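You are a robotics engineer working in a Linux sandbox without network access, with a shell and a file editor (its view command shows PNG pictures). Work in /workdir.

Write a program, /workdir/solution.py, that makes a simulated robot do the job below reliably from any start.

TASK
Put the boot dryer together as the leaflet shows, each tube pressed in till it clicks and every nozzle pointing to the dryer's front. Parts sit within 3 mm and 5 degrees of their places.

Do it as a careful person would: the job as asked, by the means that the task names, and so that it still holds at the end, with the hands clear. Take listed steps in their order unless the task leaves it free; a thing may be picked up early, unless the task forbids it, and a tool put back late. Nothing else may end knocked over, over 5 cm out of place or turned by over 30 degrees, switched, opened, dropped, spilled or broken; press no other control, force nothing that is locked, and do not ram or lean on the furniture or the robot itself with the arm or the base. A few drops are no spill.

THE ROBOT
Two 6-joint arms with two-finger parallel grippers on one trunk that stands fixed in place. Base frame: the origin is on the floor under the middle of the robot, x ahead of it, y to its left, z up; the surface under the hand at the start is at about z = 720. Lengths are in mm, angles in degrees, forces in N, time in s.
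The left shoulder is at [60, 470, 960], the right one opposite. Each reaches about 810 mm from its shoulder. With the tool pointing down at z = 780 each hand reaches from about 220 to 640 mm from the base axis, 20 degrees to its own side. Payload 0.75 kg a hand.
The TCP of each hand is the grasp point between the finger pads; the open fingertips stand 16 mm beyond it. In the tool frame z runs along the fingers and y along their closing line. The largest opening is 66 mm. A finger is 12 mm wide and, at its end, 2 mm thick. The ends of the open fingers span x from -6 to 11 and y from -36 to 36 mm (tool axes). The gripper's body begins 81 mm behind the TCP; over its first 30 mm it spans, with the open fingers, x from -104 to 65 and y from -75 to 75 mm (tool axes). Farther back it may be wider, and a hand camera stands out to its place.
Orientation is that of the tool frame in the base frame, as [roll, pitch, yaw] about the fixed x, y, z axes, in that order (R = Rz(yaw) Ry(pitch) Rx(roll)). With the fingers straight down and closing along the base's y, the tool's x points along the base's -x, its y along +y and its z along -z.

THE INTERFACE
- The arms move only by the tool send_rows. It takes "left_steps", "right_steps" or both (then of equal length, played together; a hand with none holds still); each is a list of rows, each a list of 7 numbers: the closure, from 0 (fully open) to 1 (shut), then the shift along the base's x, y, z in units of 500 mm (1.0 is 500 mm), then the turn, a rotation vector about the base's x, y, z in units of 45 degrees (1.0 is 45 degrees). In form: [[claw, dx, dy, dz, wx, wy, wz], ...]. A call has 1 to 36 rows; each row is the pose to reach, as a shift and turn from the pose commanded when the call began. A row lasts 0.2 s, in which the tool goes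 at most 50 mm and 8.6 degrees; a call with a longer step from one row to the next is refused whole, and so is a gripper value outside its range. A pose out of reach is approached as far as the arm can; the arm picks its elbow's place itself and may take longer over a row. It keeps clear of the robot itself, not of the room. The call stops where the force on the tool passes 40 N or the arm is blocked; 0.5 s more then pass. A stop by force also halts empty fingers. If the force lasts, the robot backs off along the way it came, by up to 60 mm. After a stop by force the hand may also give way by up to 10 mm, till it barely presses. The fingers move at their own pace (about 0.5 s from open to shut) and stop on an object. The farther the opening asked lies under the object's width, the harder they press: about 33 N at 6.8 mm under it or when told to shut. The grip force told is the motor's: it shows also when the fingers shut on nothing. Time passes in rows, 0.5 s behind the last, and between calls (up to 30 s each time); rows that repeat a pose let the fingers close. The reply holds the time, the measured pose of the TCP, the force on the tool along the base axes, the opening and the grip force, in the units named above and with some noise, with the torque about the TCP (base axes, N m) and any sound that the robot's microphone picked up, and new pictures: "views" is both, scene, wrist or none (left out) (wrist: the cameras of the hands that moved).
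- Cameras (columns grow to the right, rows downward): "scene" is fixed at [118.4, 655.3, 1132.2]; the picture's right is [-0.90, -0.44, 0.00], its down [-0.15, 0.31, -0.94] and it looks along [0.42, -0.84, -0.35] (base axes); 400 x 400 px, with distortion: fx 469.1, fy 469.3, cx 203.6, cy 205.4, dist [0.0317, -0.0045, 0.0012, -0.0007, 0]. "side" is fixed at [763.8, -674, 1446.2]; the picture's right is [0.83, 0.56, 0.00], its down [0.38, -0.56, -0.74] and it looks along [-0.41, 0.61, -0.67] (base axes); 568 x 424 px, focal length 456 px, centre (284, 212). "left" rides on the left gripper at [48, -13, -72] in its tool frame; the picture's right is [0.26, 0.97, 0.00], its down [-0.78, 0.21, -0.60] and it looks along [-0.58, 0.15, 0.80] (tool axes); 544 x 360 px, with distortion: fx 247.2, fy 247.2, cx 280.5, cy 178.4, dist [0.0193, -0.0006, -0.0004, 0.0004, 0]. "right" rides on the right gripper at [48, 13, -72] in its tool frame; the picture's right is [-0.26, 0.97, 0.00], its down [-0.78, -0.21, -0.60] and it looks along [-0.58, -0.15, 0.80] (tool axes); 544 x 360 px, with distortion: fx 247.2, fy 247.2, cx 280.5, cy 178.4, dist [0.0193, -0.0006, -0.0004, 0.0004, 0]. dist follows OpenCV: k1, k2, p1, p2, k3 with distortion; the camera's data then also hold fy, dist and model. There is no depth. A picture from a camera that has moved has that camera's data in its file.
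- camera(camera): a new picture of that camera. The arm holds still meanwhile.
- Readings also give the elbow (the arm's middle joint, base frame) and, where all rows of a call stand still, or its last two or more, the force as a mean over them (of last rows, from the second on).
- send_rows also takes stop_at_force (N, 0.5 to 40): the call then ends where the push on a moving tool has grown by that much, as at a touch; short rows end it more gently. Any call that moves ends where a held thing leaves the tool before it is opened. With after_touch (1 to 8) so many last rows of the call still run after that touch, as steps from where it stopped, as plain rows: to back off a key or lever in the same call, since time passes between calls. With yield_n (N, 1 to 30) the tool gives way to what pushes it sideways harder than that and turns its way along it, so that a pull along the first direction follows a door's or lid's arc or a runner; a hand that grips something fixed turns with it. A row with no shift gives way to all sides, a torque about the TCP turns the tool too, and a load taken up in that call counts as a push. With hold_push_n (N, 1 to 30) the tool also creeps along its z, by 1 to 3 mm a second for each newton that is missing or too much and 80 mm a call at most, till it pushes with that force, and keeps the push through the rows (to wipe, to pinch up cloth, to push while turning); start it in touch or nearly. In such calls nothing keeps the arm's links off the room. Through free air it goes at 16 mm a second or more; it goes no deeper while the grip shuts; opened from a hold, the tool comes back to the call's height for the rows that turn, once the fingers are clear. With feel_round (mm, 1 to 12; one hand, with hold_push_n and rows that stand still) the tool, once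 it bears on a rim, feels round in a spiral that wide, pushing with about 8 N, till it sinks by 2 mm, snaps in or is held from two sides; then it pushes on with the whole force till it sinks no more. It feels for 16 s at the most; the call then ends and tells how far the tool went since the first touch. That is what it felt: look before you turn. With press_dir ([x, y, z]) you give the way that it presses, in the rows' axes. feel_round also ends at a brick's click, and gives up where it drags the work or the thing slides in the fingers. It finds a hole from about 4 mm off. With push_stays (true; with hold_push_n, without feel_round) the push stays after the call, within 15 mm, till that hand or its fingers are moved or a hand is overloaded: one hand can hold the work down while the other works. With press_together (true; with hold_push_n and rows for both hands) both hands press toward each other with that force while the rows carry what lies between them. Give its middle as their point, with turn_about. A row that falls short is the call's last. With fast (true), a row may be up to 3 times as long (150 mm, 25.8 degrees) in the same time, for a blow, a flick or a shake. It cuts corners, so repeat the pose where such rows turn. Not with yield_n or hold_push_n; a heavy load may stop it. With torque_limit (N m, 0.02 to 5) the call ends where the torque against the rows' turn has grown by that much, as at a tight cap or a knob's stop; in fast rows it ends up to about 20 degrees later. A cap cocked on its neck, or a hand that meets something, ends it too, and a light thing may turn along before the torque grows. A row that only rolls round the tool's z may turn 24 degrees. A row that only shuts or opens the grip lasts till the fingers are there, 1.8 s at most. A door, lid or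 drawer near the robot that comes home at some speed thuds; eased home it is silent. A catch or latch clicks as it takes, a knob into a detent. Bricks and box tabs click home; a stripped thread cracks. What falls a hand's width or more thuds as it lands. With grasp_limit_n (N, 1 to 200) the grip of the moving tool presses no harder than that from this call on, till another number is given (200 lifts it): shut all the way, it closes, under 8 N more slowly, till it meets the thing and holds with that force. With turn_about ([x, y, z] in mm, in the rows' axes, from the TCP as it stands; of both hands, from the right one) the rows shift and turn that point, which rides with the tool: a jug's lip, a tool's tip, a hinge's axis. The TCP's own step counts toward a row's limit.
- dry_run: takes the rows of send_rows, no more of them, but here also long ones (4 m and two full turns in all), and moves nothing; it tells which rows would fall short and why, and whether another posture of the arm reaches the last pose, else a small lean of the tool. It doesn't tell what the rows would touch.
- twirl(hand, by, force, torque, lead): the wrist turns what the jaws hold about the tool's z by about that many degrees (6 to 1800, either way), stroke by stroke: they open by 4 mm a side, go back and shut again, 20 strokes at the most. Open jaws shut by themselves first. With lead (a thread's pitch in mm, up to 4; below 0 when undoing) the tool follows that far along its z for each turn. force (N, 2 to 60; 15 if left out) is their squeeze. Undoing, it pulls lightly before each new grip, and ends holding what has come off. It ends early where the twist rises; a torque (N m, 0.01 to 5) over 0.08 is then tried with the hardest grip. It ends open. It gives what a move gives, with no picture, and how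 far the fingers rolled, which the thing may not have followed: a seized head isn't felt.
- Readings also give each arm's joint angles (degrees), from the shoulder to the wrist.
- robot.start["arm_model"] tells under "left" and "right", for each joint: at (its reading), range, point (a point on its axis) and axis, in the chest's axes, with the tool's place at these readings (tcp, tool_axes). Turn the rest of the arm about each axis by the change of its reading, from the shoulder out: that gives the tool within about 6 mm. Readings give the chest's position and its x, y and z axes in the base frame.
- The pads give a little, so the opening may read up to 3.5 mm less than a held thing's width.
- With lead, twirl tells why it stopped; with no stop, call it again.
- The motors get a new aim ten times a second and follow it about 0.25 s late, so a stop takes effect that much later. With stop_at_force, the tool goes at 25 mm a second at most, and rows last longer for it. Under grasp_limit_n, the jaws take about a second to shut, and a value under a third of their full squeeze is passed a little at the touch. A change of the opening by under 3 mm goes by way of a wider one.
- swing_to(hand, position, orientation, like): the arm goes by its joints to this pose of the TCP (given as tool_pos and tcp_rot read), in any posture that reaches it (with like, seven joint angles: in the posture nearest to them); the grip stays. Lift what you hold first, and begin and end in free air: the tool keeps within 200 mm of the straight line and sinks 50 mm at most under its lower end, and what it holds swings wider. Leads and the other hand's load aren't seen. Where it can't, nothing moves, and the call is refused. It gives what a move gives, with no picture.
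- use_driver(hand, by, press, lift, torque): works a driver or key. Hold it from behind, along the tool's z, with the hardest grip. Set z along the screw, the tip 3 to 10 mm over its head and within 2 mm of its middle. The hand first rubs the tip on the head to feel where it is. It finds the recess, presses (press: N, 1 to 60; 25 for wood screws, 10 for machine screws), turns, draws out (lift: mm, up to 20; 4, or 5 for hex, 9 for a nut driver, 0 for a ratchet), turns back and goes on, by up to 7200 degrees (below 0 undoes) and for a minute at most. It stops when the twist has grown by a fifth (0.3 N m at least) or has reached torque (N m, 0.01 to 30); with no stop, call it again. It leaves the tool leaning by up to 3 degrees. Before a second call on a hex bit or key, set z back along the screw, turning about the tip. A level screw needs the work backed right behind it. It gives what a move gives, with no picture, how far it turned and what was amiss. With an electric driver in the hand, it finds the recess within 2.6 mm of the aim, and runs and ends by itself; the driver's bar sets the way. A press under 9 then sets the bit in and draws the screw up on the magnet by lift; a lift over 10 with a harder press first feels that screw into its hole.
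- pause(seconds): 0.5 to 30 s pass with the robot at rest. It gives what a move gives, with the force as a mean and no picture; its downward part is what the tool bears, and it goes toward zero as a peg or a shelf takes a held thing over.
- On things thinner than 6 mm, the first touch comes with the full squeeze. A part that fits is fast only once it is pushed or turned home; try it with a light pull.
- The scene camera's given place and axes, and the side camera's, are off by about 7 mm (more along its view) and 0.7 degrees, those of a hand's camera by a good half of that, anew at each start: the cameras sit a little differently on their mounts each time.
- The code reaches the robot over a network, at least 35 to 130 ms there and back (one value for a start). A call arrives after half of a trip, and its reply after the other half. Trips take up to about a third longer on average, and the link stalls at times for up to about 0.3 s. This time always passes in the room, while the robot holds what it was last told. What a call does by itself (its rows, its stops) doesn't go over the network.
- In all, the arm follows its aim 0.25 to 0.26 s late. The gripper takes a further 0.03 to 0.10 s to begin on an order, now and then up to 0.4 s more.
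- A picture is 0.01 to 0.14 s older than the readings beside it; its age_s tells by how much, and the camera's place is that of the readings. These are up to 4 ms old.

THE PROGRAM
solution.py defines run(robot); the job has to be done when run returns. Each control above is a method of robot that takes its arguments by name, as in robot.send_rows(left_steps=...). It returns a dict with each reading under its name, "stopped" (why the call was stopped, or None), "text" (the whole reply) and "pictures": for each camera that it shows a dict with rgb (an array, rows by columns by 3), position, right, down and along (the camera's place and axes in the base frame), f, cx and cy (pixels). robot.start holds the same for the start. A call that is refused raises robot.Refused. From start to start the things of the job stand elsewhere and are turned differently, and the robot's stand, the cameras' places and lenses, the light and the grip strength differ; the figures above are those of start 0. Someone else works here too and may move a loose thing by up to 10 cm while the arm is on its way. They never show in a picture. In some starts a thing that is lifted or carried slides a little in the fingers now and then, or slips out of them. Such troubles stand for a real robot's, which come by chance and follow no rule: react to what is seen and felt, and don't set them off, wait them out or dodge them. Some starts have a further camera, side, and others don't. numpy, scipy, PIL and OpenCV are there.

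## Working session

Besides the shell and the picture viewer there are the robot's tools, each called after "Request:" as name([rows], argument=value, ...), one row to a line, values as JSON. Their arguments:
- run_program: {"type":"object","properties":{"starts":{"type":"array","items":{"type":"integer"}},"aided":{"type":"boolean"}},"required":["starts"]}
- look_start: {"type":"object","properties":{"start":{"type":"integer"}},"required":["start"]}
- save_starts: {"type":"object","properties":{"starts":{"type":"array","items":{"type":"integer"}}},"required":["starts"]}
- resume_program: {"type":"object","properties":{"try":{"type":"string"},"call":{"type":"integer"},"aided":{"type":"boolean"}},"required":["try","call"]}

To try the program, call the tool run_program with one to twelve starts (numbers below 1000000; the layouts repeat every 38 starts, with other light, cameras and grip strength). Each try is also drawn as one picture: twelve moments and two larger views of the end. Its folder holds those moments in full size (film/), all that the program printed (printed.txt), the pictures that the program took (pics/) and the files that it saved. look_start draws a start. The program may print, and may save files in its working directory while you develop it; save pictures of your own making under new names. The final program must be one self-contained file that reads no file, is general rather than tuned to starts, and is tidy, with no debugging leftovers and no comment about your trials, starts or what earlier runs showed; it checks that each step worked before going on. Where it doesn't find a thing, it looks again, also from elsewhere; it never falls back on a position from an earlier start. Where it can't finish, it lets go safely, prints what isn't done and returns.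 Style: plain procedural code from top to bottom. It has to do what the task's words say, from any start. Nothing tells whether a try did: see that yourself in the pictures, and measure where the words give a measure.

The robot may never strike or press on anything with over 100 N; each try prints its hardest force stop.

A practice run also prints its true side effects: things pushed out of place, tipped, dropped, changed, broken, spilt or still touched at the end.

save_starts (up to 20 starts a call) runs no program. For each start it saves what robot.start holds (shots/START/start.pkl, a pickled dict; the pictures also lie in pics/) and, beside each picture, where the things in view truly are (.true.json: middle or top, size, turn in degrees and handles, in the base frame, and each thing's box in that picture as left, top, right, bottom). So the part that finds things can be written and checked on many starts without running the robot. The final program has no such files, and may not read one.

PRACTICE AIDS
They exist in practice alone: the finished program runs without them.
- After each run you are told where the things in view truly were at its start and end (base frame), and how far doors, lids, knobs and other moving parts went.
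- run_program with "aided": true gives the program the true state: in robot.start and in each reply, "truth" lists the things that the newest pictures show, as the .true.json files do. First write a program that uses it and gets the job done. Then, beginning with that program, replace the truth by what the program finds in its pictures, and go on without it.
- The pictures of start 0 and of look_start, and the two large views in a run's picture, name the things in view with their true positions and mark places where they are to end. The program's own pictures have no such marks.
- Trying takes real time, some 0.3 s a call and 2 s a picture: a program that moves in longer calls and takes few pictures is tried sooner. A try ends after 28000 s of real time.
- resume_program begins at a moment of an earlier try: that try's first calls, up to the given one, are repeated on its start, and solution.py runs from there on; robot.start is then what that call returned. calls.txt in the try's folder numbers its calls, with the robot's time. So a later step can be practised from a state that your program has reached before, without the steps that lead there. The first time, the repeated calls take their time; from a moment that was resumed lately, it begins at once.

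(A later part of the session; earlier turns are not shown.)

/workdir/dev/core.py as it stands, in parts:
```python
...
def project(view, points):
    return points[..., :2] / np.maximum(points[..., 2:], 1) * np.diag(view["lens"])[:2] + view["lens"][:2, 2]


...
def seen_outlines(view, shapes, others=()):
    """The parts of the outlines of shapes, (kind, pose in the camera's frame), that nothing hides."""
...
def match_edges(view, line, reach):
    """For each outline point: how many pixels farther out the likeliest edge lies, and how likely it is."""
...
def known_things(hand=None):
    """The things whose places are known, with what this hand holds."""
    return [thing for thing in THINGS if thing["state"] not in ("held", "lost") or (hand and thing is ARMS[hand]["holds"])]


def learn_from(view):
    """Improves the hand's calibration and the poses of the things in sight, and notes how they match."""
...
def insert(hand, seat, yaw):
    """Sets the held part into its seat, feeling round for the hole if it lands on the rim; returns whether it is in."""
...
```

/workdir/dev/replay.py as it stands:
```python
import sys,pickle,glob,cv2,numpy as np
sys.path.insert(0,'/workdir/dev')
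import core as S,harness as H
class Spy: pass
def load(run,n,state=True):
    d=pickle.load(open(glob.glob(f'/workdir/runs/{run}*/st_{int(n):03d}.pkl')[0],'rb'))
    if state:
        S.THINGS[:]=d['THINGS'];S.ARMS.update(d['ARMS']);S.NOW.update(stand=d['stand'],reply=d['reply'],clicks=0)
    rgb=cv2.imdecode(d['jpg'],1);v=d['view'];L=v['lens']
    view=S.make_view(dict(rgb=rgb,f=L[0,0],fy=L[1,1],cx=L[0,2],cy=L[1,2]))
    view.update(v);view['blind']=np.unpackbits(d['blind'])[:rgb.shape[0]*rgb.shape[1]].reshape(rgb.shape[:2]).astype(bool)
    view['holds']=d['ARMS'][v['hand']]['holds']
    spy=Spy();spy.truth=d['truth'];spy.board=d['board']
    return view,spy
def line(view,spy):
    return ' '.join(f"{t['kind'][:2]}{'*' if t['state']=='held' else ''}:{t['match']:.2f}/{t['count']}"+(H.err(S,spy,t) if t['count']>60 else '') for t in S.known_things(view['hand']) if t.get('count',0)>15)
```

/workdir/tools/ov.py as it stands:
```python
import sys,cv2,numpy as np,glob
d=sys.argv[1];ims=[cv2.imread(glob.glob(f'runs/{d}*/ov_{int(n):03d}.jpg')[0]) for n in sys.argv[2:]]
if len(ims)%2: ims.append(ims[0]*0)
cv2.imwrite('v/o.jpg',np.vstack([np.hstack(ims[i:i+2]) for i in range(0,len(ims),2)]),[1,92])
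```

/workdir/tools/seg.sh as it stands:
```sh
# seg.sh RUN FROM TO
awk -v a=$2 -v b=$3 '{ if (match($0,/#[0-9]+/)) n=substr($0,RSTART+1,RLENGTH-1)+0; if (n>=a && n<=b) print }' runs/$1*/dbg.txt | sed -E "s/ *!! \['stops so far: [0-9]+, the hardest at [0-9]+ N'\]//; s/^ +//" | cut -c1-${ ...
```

```bash
cd /workdir; cat > tools/zoom.py <<'E'
import sys;sys.path.insert(0,'/workdir/dev')
from replay import *
from core import *
ims=[]
for a in sys.argv[1:]:
    run,n=a.split(':');v,spy=load(run,n);learn_from(v);print(a,line(v,spy))
    things=known_things(v['hand']);lines=seen_outlines(v,[(t['kind'],v['mount']@t['grip'] if t is v['holds'] else v['camera']@t['pose']) for t in things])
    s=2.6;im=cv2.resize(((v['rgb'][:,:,::-1]/255.)**.7*255).astype(np.uint8),None,fx=s,fy=s,interpolation=cv2.INTER_CUBIC)
    for l in lines:
        o,w=match_edges(v,l,1.5)
        for p,ww in zip(project(v,l['at']),w): cv2.circle(im,tuple(int(x) for x in np.round((p+.5)*s-.5)),1,(0,255,0) if ww>.4 else (255,0,255),-1)
    ims.append(im[:,int(120*s):int(430*s)])
if len(ims)%2: ims.append(ims[0]*0)
cv2.imwrite('v/o.jpg',np.vstack([np.hstack(ims[i:i+2]) for i in range(0,len(ims),2)]),[1,92])
E
sh tools/seg.sh 013_start16 326 366 170 | grep -v " mv "; python tools/zoom.py 013_start16:335 013_start16:348 013_start16:191 013_start16:152
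```

```text
#326 look r  [0.0 0.0 -0.2 0.0 0.1 0.0] bo:0.91/110 ba:0.69/120(-1,-0,1 y-0.3) lo:0.82/32 sh:0.92/57 or:0.88/218(-2,-0,-0 y0.2) lo:0.84/79(-2,-1,-0) sh:0.94/123(-0,-1,-0)
< sits_right teal@[-41.2 45.6 135.1] seat[-40.4 45.6 133.7] 2.50 = True  (array([-0.8, 0.0, 1.4]), np.float64(2.0), np.float64(1.1))
< fill seat[-40.3 45.6 133.8] teal = teal@[-41.2 45.6 135.1]  
> fill seat[-40.5 -44.5 133.3] teal cpu 180
> grasp plan(2.2 right teal@[-59.6 -216.1 3.0] h35 t40 rel0) cpu 182
#328 look r  [-0.0 0.1 0.5 0.1 0.0 0.0] bo:0.87/110 or:0.79/55
#330 look r  [0.1 -0.1 0.0 -0.1 0.0 0.0] bo:0.79/316 te:0.75/338(-0,0,0 y-0.1)
#333 look r  [0.3 -0.1 0.2 -0.1 0.0 -0.0] bo:0.73/298 te:0.73/420(-1,0,0 y-0.3)
#335 look r  [0.1 0.1 0.2 -0.1 0.1 -0.0] bo:0.71/305 te:0.69/563(-1,1,0 y-0.5 t1/0)
#337 look r  [-0.2 0.0 0.3 -0.1 -0.1 -0.0] bo:0.65/258 te*:0.62/395(-1,-1,0 y-5.5 t3/0)
#337 look r  [-0.1 0.0 0.3 -0.1 -0.1 0.0] bo:0.64/259 te*:0.63/394(-1,-1,0 y-6.6 t3/0)
#339 look r  [0.0 0.1 0.2 -0.1 -0.0 0.0] bo:0.85/290 ba:0.88/20 te*:0.57/438(-1,0,0 y-6.4 t4/0)
#339 look r  [0.0 0.1 0.2 -0.1 -0.0 0.0] bo:0.85/290 ba:0.88/20 te*:0.57/437(-1,0,0 y-6.5 t4/0)
#339 look r  [0.0 0.1 0.2 -0.1 -0.0 0.0] bo:0.85/290 ba:0.88/20 te*:0.57/437(-1,0,0 y-6.5 t4/0)
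> set_down plan(2.2 right teal@[-59.9 -214.9 3.1] h35 t40 rel0) cpu 189
< choose_seat right plan(2.2 right teal@[-59.9 -214.9 3.1] h35 t40 rel0) = [seat[-40.5 -44.5 133.3] 0]  
< choose_seat right plan(2.2 right teal@[-59.9 -214.9 3.1] h35 t40 rel0) = [seat[-40.5 -44.5 133.3] 0]  
#341 look r  [0.1 0.0 0.2 0.0 -0.0 -0.0] bo:0.91/153 ba:0.77/93(-1,-0,1 y-0.3) te*:0.60/436(-2,-2,0 y-6.3 t1/4) lo:0.90/45 sh:0.89/105(-1,-0,-0) or:0.93/50 te:0.78/56
#343 look r  [-0.4 -0.2 -0.0 0.1 -0.1 0.0] bo:0.92/97 ba:0.77/86(-1,-0,1 y-0.3) lo:0.81/38 te*:0.66/417(-2,-0,1 y-4.9 t1/3) lo:0.87/43 sh:0.96/72(-1,-0,-0) or:0.81/54 te:
#345 look r  [-0.1 -0.1 -0.1 0.0 0.0 -0.0] bo:0.91/111 ba:0.82/83(-1,-0,1 y-0.3) lo:0.85/31 te*:0.66/418(-2,-0,0 y-4.0 t0/2) lo:0.81/45 sh:0.93/77(-1,-0,-0) te:0.79/47
#348 look r  [0.1 -0.1 -0.1 0.0 -0.0 -0.0] bo:0.91/129 ba:0.82/85(-1,-0,1 y-0.3) lo:0.82/27 te*:0.67/416(-2,-1,0 y-4.4 t1/2) lo:0.81/37 sh:0.72/102(-1,-0,-0) te:0.79/66(-
< hover right seat[-40.5 -44.5 133.3] 0 = True [0.1 0.1 28.8] 
< lower right seat[-40.7 -44.3 133.3] 0 = None [0.5 -0.0 0.7] 
#363 look r  [-0.2 -0.1 0.2 0.0 -0.0 0.0] bo:0.92/129 ba:0.81/106(-1,-0,1 y-0.3) lo:0.85/18 sh:0.70/36 te*:0.65/371(-2,-0,-1 y-2.4 t1/1) lo:0.88/28 sh:0.91/88(-0,-0,-0) t
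#363 look r  [-0.1 -0.1 0.2 0.0 -0.0 0.0] bo:0.92/129 ba:0.81/107(-1,-0,1 y-0.3) lo:0.84/18 sh:0.70/36 te*:0.66/370(-2,-0,-1 y-2.2 t1/1) lo:0.88/28 sh:0.91/88(-0,-0,-0) t
< insert right seat[-40.7 -44.3 133.3] 0 = True [-0.7 0.3 0.6] 
> let_go right cpu 197
#366 look r  [-0.1 0.0 0.1 0.0 0.0 0.0] bo:0.91/161 ba:0.79/91(-1,-0,1 y-0.3) lo:0.81/65(-1,-1,-1) sh:0.87/37 te:0.77/334(-2,-1,1 y0.0) lo:0.83/21 sh:0.89/57 or:0.82/215(
< sits_right teal@[-41.1 -44.1 134.8] seat[-40.3 -44.3 133.5] 2.50 = False  (array([-0.8, 0.2, 1.3]), np.float64(4.0), np.float64(1.0))
> grasp plan(0.9 right teal@[-41.1 -44.1 134.8] h35 t40 rel0) cpu 200
013_start16:335 bo:0.71/305 te:0.69/563(-1,1,0 y-0.5 t1/0)
013_start16:348 bo:0.91/129 ba:0.82/85(-1,-0,1 y-0.3) lo:0.82/27 te*:0.67/416(-2,-1,0 y-4.4 t1/2) lo:0.81/37 sh:0.72/102(-1,-0,-0) te:0.79/66(-2,-1,1 y0.0)
013_start16:191 bo:0.89/109 lo:0.64/102(-1,-1,-1) or*:0.64/345(-2,0,0 y-0.7) te:0.73/92(-0,-0,0 y-1.6)
013_start16:152 or*:0.81/256(-4,-1,0 y0.2) lo:0.84/145(-2,0,-0)
```

View /workdir/v/o.jpg

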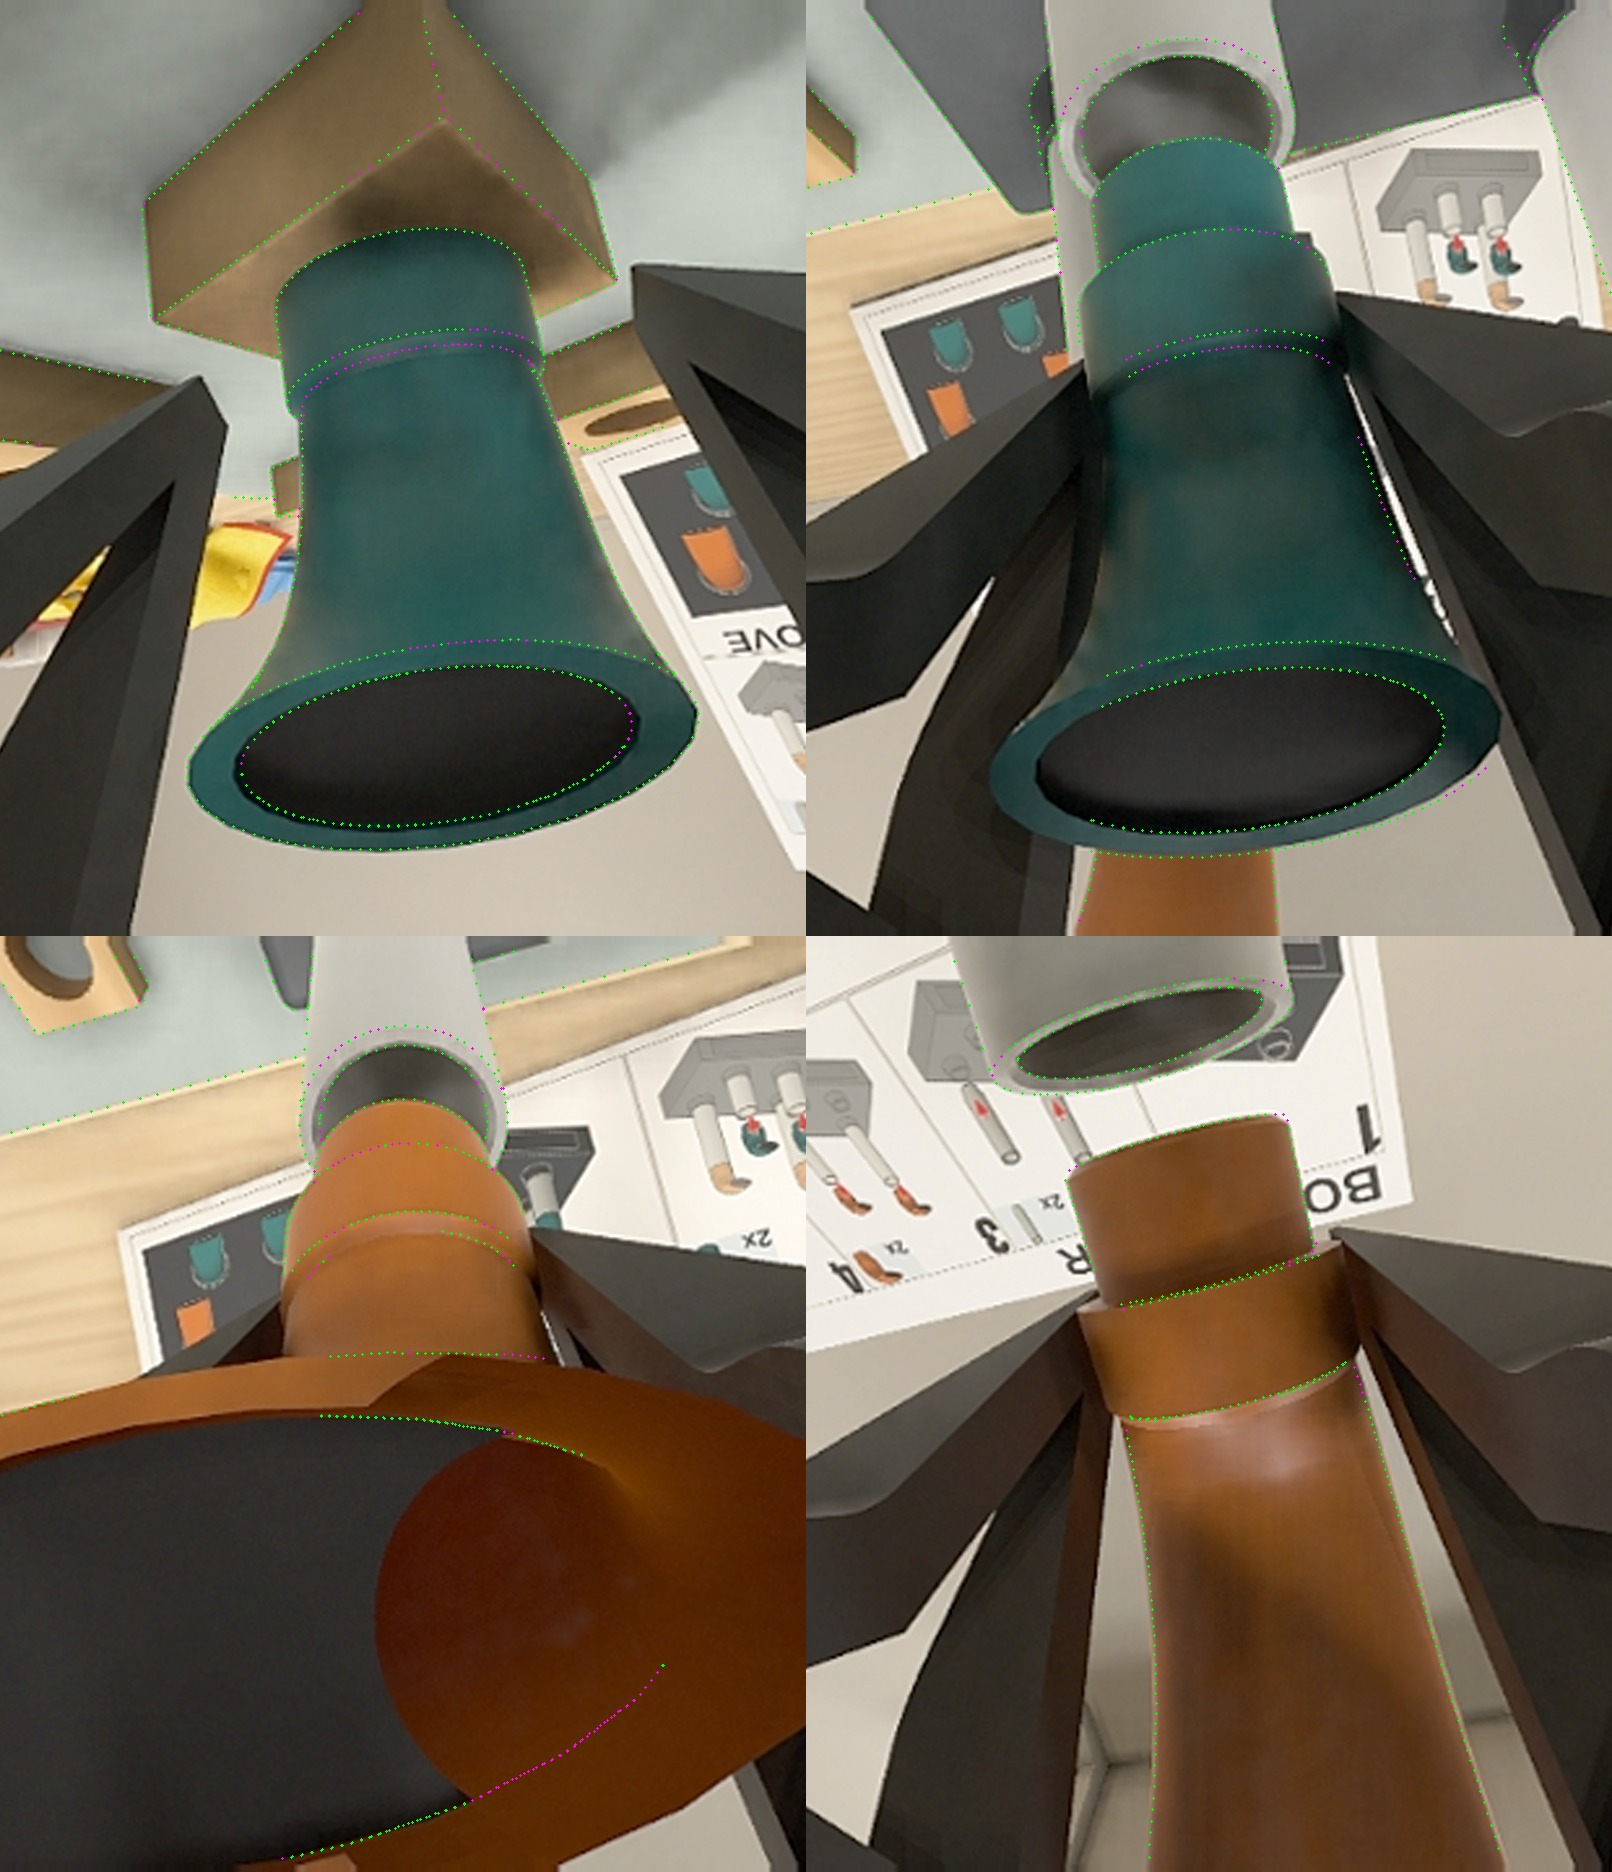

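```bash
cd /workdir; sh tools/seg.sh 013_start9 184 222 190; python tools/ov.py 013_start9 215 217 220 237
```

```text
#184 mv r 360.4 2 [453.5 -106.4 996.8] F [12.5 12.6 3.1] w 35.9 q [ 47  28  63 -12  77  45]  
#185 mv r 361.4 2 [454.0 -106.6 993.7] F [12.6 14.5 1.2] w 35.9 q [ 47  28  64 -13  76  45]  
#186 look r  [0.3 -0.2 -0.2 0.0 -0.0 -0.2] bo:0.74/126 ba:0.13/30 lo:0.67/114(2,-2,-1 t1/0) or*:0.64/296(1,-1,-2 y-4.2 t0/2) te:0.72/95(0,0,0 y0.2)
#186 look r  [0.3 -0.2 -0.2 0.0 0.0 -0.2] bo:0.75/126 ba:0.13/30 lo:0.68/113(2,-2,-1) or*:0.65/302(1,-1,-2 y-4.7 t0/2) te:0.73/96(-0,0,0 y0.2)
< hover right seat[41.5 -75.3 198.1] 0 = True [0.6 0.4 27.7] 
#187 mv r 364.5 2 [453.6 -107.1 992.4] F [12.0 13.0 2.1] w 35.9 q [ 47  28  65 -13  76  44]  
#188 mv r 365.5 2 [452.7 -107.3 988.6] F [4.6 5.0 3.2] w 35.9 q [ 47  28  66 -13  75  45]  
#189 mv r 366.5 2 [452.8 -106.6 987.3] F [2.6 3.8 4.3] w 35.9 q [ 47  28  66 -13  74  45]  
#190 mv r 367.6 2 [453.9 -106.6 986.0] F [1.4 2.5 4.2] w 35.9 q [ 47  28  66 -13  74  45]  
#191 mv r 368.6 2 [454.2 -107.7 982.7] F [1.5 1.3 3.0] w 35.9 q [ 47  28  66 -13  74  45]  
#192 mv r 369.6 2 [453.1 -107.3 977.2] F [6.8 7.5 2.9] w 35.9 q [ 47  28  67 -13  73  45]  
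#193 mv r 370.6 2 [453.1 -107.0 975.5] F [-3.7 -3.3 0.4] w 35.9 q [ 47  28  68 -13  73  45]  
#194 mv r 371.6 2 [453.2 -107.1 974.0] F [0.4 2.1 4.3] w 35.9 q [ 47  28  68 -13  73  45]  
#195 mv r 372.7 2 [453.1 -107.1 970.1] F [1.0 1.6 4.3] w 35.9 q [ 47  28  68 -13  72  45]  
#196 mv r 373.7 2 [453.3 -107.4 966.2] F [3.7 3.8 4.8] w 35.9 q [ 47  28  69 -13  71  46]  
#197 mv r 374.7 2 [453.6 -107.2 966.0] F [2.9 2.5 7.8] w 35.9 q [ 47  28  69 -13  71  46]  
#198 mv r 375.7 2 [453.8 -107.1 965.8] F [4.1 5.4 12.4] w 35.9 q [ 47  28  69 -13  70  46]  
#199 mv r 376.8 2 [453.9 -107.3 965.8] F [1.9 3.0 15.6] w 35.9 q [ 47  28  70 -13  70  46]  
#200 mv r 377.8 2 [454.1 -107.3 965.7] F [1.7 1.5 16.9] w 35.9 q [ 47  28  70 -13  70  46]  
#201 mv r 378.6 1 [453.4 -107.7 966.0] F [-5.4 -7.3 -0.8] w 35.9 q [ 47  28  70 -13  70  46]  
< lower right seat[32.9 -73.5 198.0] 0 = None [0.1 -0.3 -0.0] 
#202 look r  [0.3 -0.2 -0.7 0.0 0.0 -0.2] bo:0.72/141 ba:0.16/51 lo:0.85/96(1,-2,-1) or*:0.63/296(1,-1,-2 y-4.0 t1/1) te:0.74/85(-0,0,0 y0.2)
#202 look r  [0.2 -0.2 -0.4 0.0 0.1 -0.2] bo:0.73/141 ba:0.16/51 lo:0.84/94(1,-2,-1) or*:0.62/298(1,-1,-2 y-4.1 t1/1) te:0.74/84(-0,0,0 y0.2)
< insert right seat[32.9 -73.5 198.0] 0 = True [-0.1 -0.3 -0.8] 
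> let_go right cpu 114
#203 mv r 382.4 3 [452.4 -106.9 965.0] F [2.4 1.3 2.8] w 65.5 q [ 47  28  70 -13  71  46]  
#204 mv r 384.4 7 [429.6 -105.3 1023.9] F [1.5 0.8 -5.7] w 65.5 q [ 50  25  63 -13  81  46]  
#205 look r  [0.1 -0.3 0.0 -0.0 -0.1 -0.1] bo:0.85/153 ba:0.15/47 lo:0.81/60 or:0.79/36 lo:0.83/29 or:0.80/316(1,-2,-2 y-0.1) te:0.70/100(-0,0,0 y0.2)
< sits_right orange@[32.4 -73.8 197.6] seat[32.9 -73.6 198.2] 2.50 = False  (array([-0.5, -0.1, -0.6]), np.float64(3.9), np.float64(0.5))
> grasp plan(0.4 right orange@[32.4 -73.8 197.6] h31 t50 rel100) cpu 117
#206 mv r 394.6 24 [454.2 -163.4 1115.6] F [14.1 5.2 4.3] w 65.5 q [ 19  17  73  55  82 -95]  
#207 look r  [1.1 0.1 -0.4 -0.1 -0.1 -0.0] bo:0.67/21 sh:0.70/31 or:0.71/87(-0,-2,-1 y-0.1 t1/0) lo:0.59/29 or:0.82/37
#208 mv r 396.7 5 [470.3 -156.9 1013.2] F [-1.7 -0.1 2.3] w 65.5 q [ 19  26  77  54  78 -98]  
#209 look r  [0.5 -0.8 -0.6 -0.0 -0.1 0.0] bo:0.73/66 ba:0.38/88(7,-5,-0 y2.1) lo:0.78/55 or:0.70/75(0,-2,-1 y-0.1) lo:0.75/42 sh:0.56/27 or:0.80/165(0,-2,-1 y0.0)
#210 mv r 398.8 4 [463.0 -132.4 988.7] F [1.9 -0.1 3.5] w 65.5 q [ 23  28  79  55  73 -99]  
#211 look r  [0.4 -0.4 -0.6 -0.0 -0.1 -0.0] bo:0.72/69 ba:0.35/104(7,-5,-0 y2.1) lo:0.70/73(1,-2,-1) or:0.81/42 lo:0.71/41 sh:0.61/27 or:0.72/203(0,-1,-1 y0.1)
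#212 mv r 400.8 4 [457.8 -108.4 968.6] F [-10.4 -5.6 0.8] w 65.5 q [ 25  30  79  56  70 -99]  
#213 look r  [-0.0 -0.2 -0.6 -0.0 -0.0 0.1] bo:0.68/67 ba:0.35/93(7,-5,-0 y2.1) lo:0.85/85(1,-2,-1) or:0.71/251(0,-2,-1 y0.2)
#214 mv r 402.9 3 [459.8 -107.5 969.3] F [-1.1 -1.9 3.2] w 35.5 q [  25   30   79   57   70 -100]  
#215 look r  [-0.0 -0.2 -0.3 -0.0 -0.0 0.1] bo:0.67/66 ba:0.39/83(7,-5,-0 y2.1) lo:0.76/90(1,-2,-1) or*:0.64/165(1,-2,-1 y0.1 t2/3)
#215 look r  [0.0 -0.2 -0.3 -0.0 -0.0 0.1] bo:0.68/66 ba:0.40/83(7,-5,-0 y2.1) lo:0.77/91(1,-1,-1) or*:0.69/165(1,-2,-1 y2.0 t4/3)
#216 mv r 407.6 9 [458.4 -107.3 1005.0] F [0.3 0.7 -6.1] w 35.5 q [ 26  28  75  55  73 -94]  !! ['heard: pop']
#217 look r UNSURE [0.0 0.0 0.0 0.0 0.0 0.0] bo:0.57/68 ba:0.41/26 lo:0.11/140(1,-0,-36) lo:0.24/21 sh:0.45/20 or*:0.53/214(0,-2,-1 y2.3 t4/3)
#217 look r UNSURE [0.0 0.0 0.0 0.0 0.0 0.0] bo:0.57/68 ba:0.41/26 lo:0.11/140(1,-0,-36) lo:0.24/21 sh:0.45/20 or*:0.53/217(0,-2,-1 y2.3 t5/3)
#217 look r UNSURE [0.0 0.0 0.0 0.0 0.0 0.0] bo:0.57/68 ba:0.41/26 lo:0.11/140(1,-0,-36) lo:0.24/21 sh:0.45/20 or*:0.53/217(0,-2,-1 y2.3 t5/3)
#217 look r UNSURE [0.0 0.0 0.0 0.0 0.0 0.0] bo:0.57/68 ba:0.41/26 lo:0.11/140(1,-0,-36) lo:0.24/21 sh:0.46/20 or*:0.52/215(0,-2,-1 y2.3 t5/3)
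> set_down plan(0.4 right orange@[32.4 -73.3 198.1] h31 t50 rel100) cpu 127
< choose_seat right plan(0.4 right orange@[32.4 -73.3 198.1] h31 t50 rel100) = [seat[32.8 -73.5 198.3] 0]  
< choose_seat right plan(0.4 right orange@[32.4 -73.3 198.1] h31 t50 rel100) = [seat[32.8 -73.5 198.3] 0]  
#218 mv r 414.5 5 [460.6 -109.1 1018.4] F [4.5 2.5 3.2] w 35.5 q [ 25  23  83  59  65 -95]  
#219 mv r 415.5 2 [459.0 -108.3 1020.4] F [12.4 5.7 -0.9] w 35.5 q [ 25  23  84  60  65 -96]  
#220 look r UNSURE [0.0 0.0 0.0 0.0 0.0 0.0] bo:0.39/52 lo:0.05/64(-2,-7,-52 t0/5) sh:0.51/53 lo:0.01/25 or*:0.52/213(1,-2,-2 y2.1 t0/2)
#220 look r UNSURE [0.0 0.0 0.0 0.0 0.0 0.0] bo:0.39/52 lo:0.05/64(-2,-7,-52 t0/5) sh:0.51/53 lo:0.01/25 or*:0.53/215(1,-2,-2 y2.2 t1/2)
#220 look r UNSURE [0.0 0.0 0.0 0.0 0.0 0.0] bo:0.39/52 lo:0.05/64(-2,-7,-52 t0/5) sh:0.51/53 lo:0.01/25 or*:0.53/215(1,-2,-2 y2.2 t1/2)
#220 look r UNSURE [0.0 0.0 0.0 0.0 0.0 0.0] bo:0.39/52 lo:0.05/64(-2,-7,-52 t0/5) sh:0.51/53 lo:0.01/24 or*:0.51/215(1,-2,-2 y5.7 t2/2)
#220 look r UNSURE [0.0 0.0 0.0 0.0 0.0 0.0] bo:0.39/46 lo:0.12/64(-2,-7,-52 t0/5) sh:0.53/53 lo:0.01/26 or*:0.53/215(1,-2,-2 y2.2 t1/2)
#220 look r UNSURE [0.0 0.0 0.0 0.0 0.0 0.0] bo:0.33/45 lo:0.09/80(-2,-7,-52 t0/5) sh:0.54/48 lo:0.01/42 or*:0.53/214(1,-2,-2 y2.2 t1/2)
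!! FAILED is_there view long@[32.9 -73.5 58.4]
< hover right seat[32.8 -73.5 198.3] 0 = False [-0.2 -0.7 51.5] 
> survey 2 cpu 133
> look_over [-0.2 -0.8 30.0] 14.84 cpu 133
#221 mv r 429.7 26 [277.6 -466.9 1137.7] F [5.8 1.1 4.3] w 35.5 q [  3 -34 107  -2  92   1]  
#222 mv l 435.9 27 [296.5 -21.5 963.4] F [-4.6 8.2 -0.7] w 65.2 q [ 69  40  49 -14  89  69]  
```

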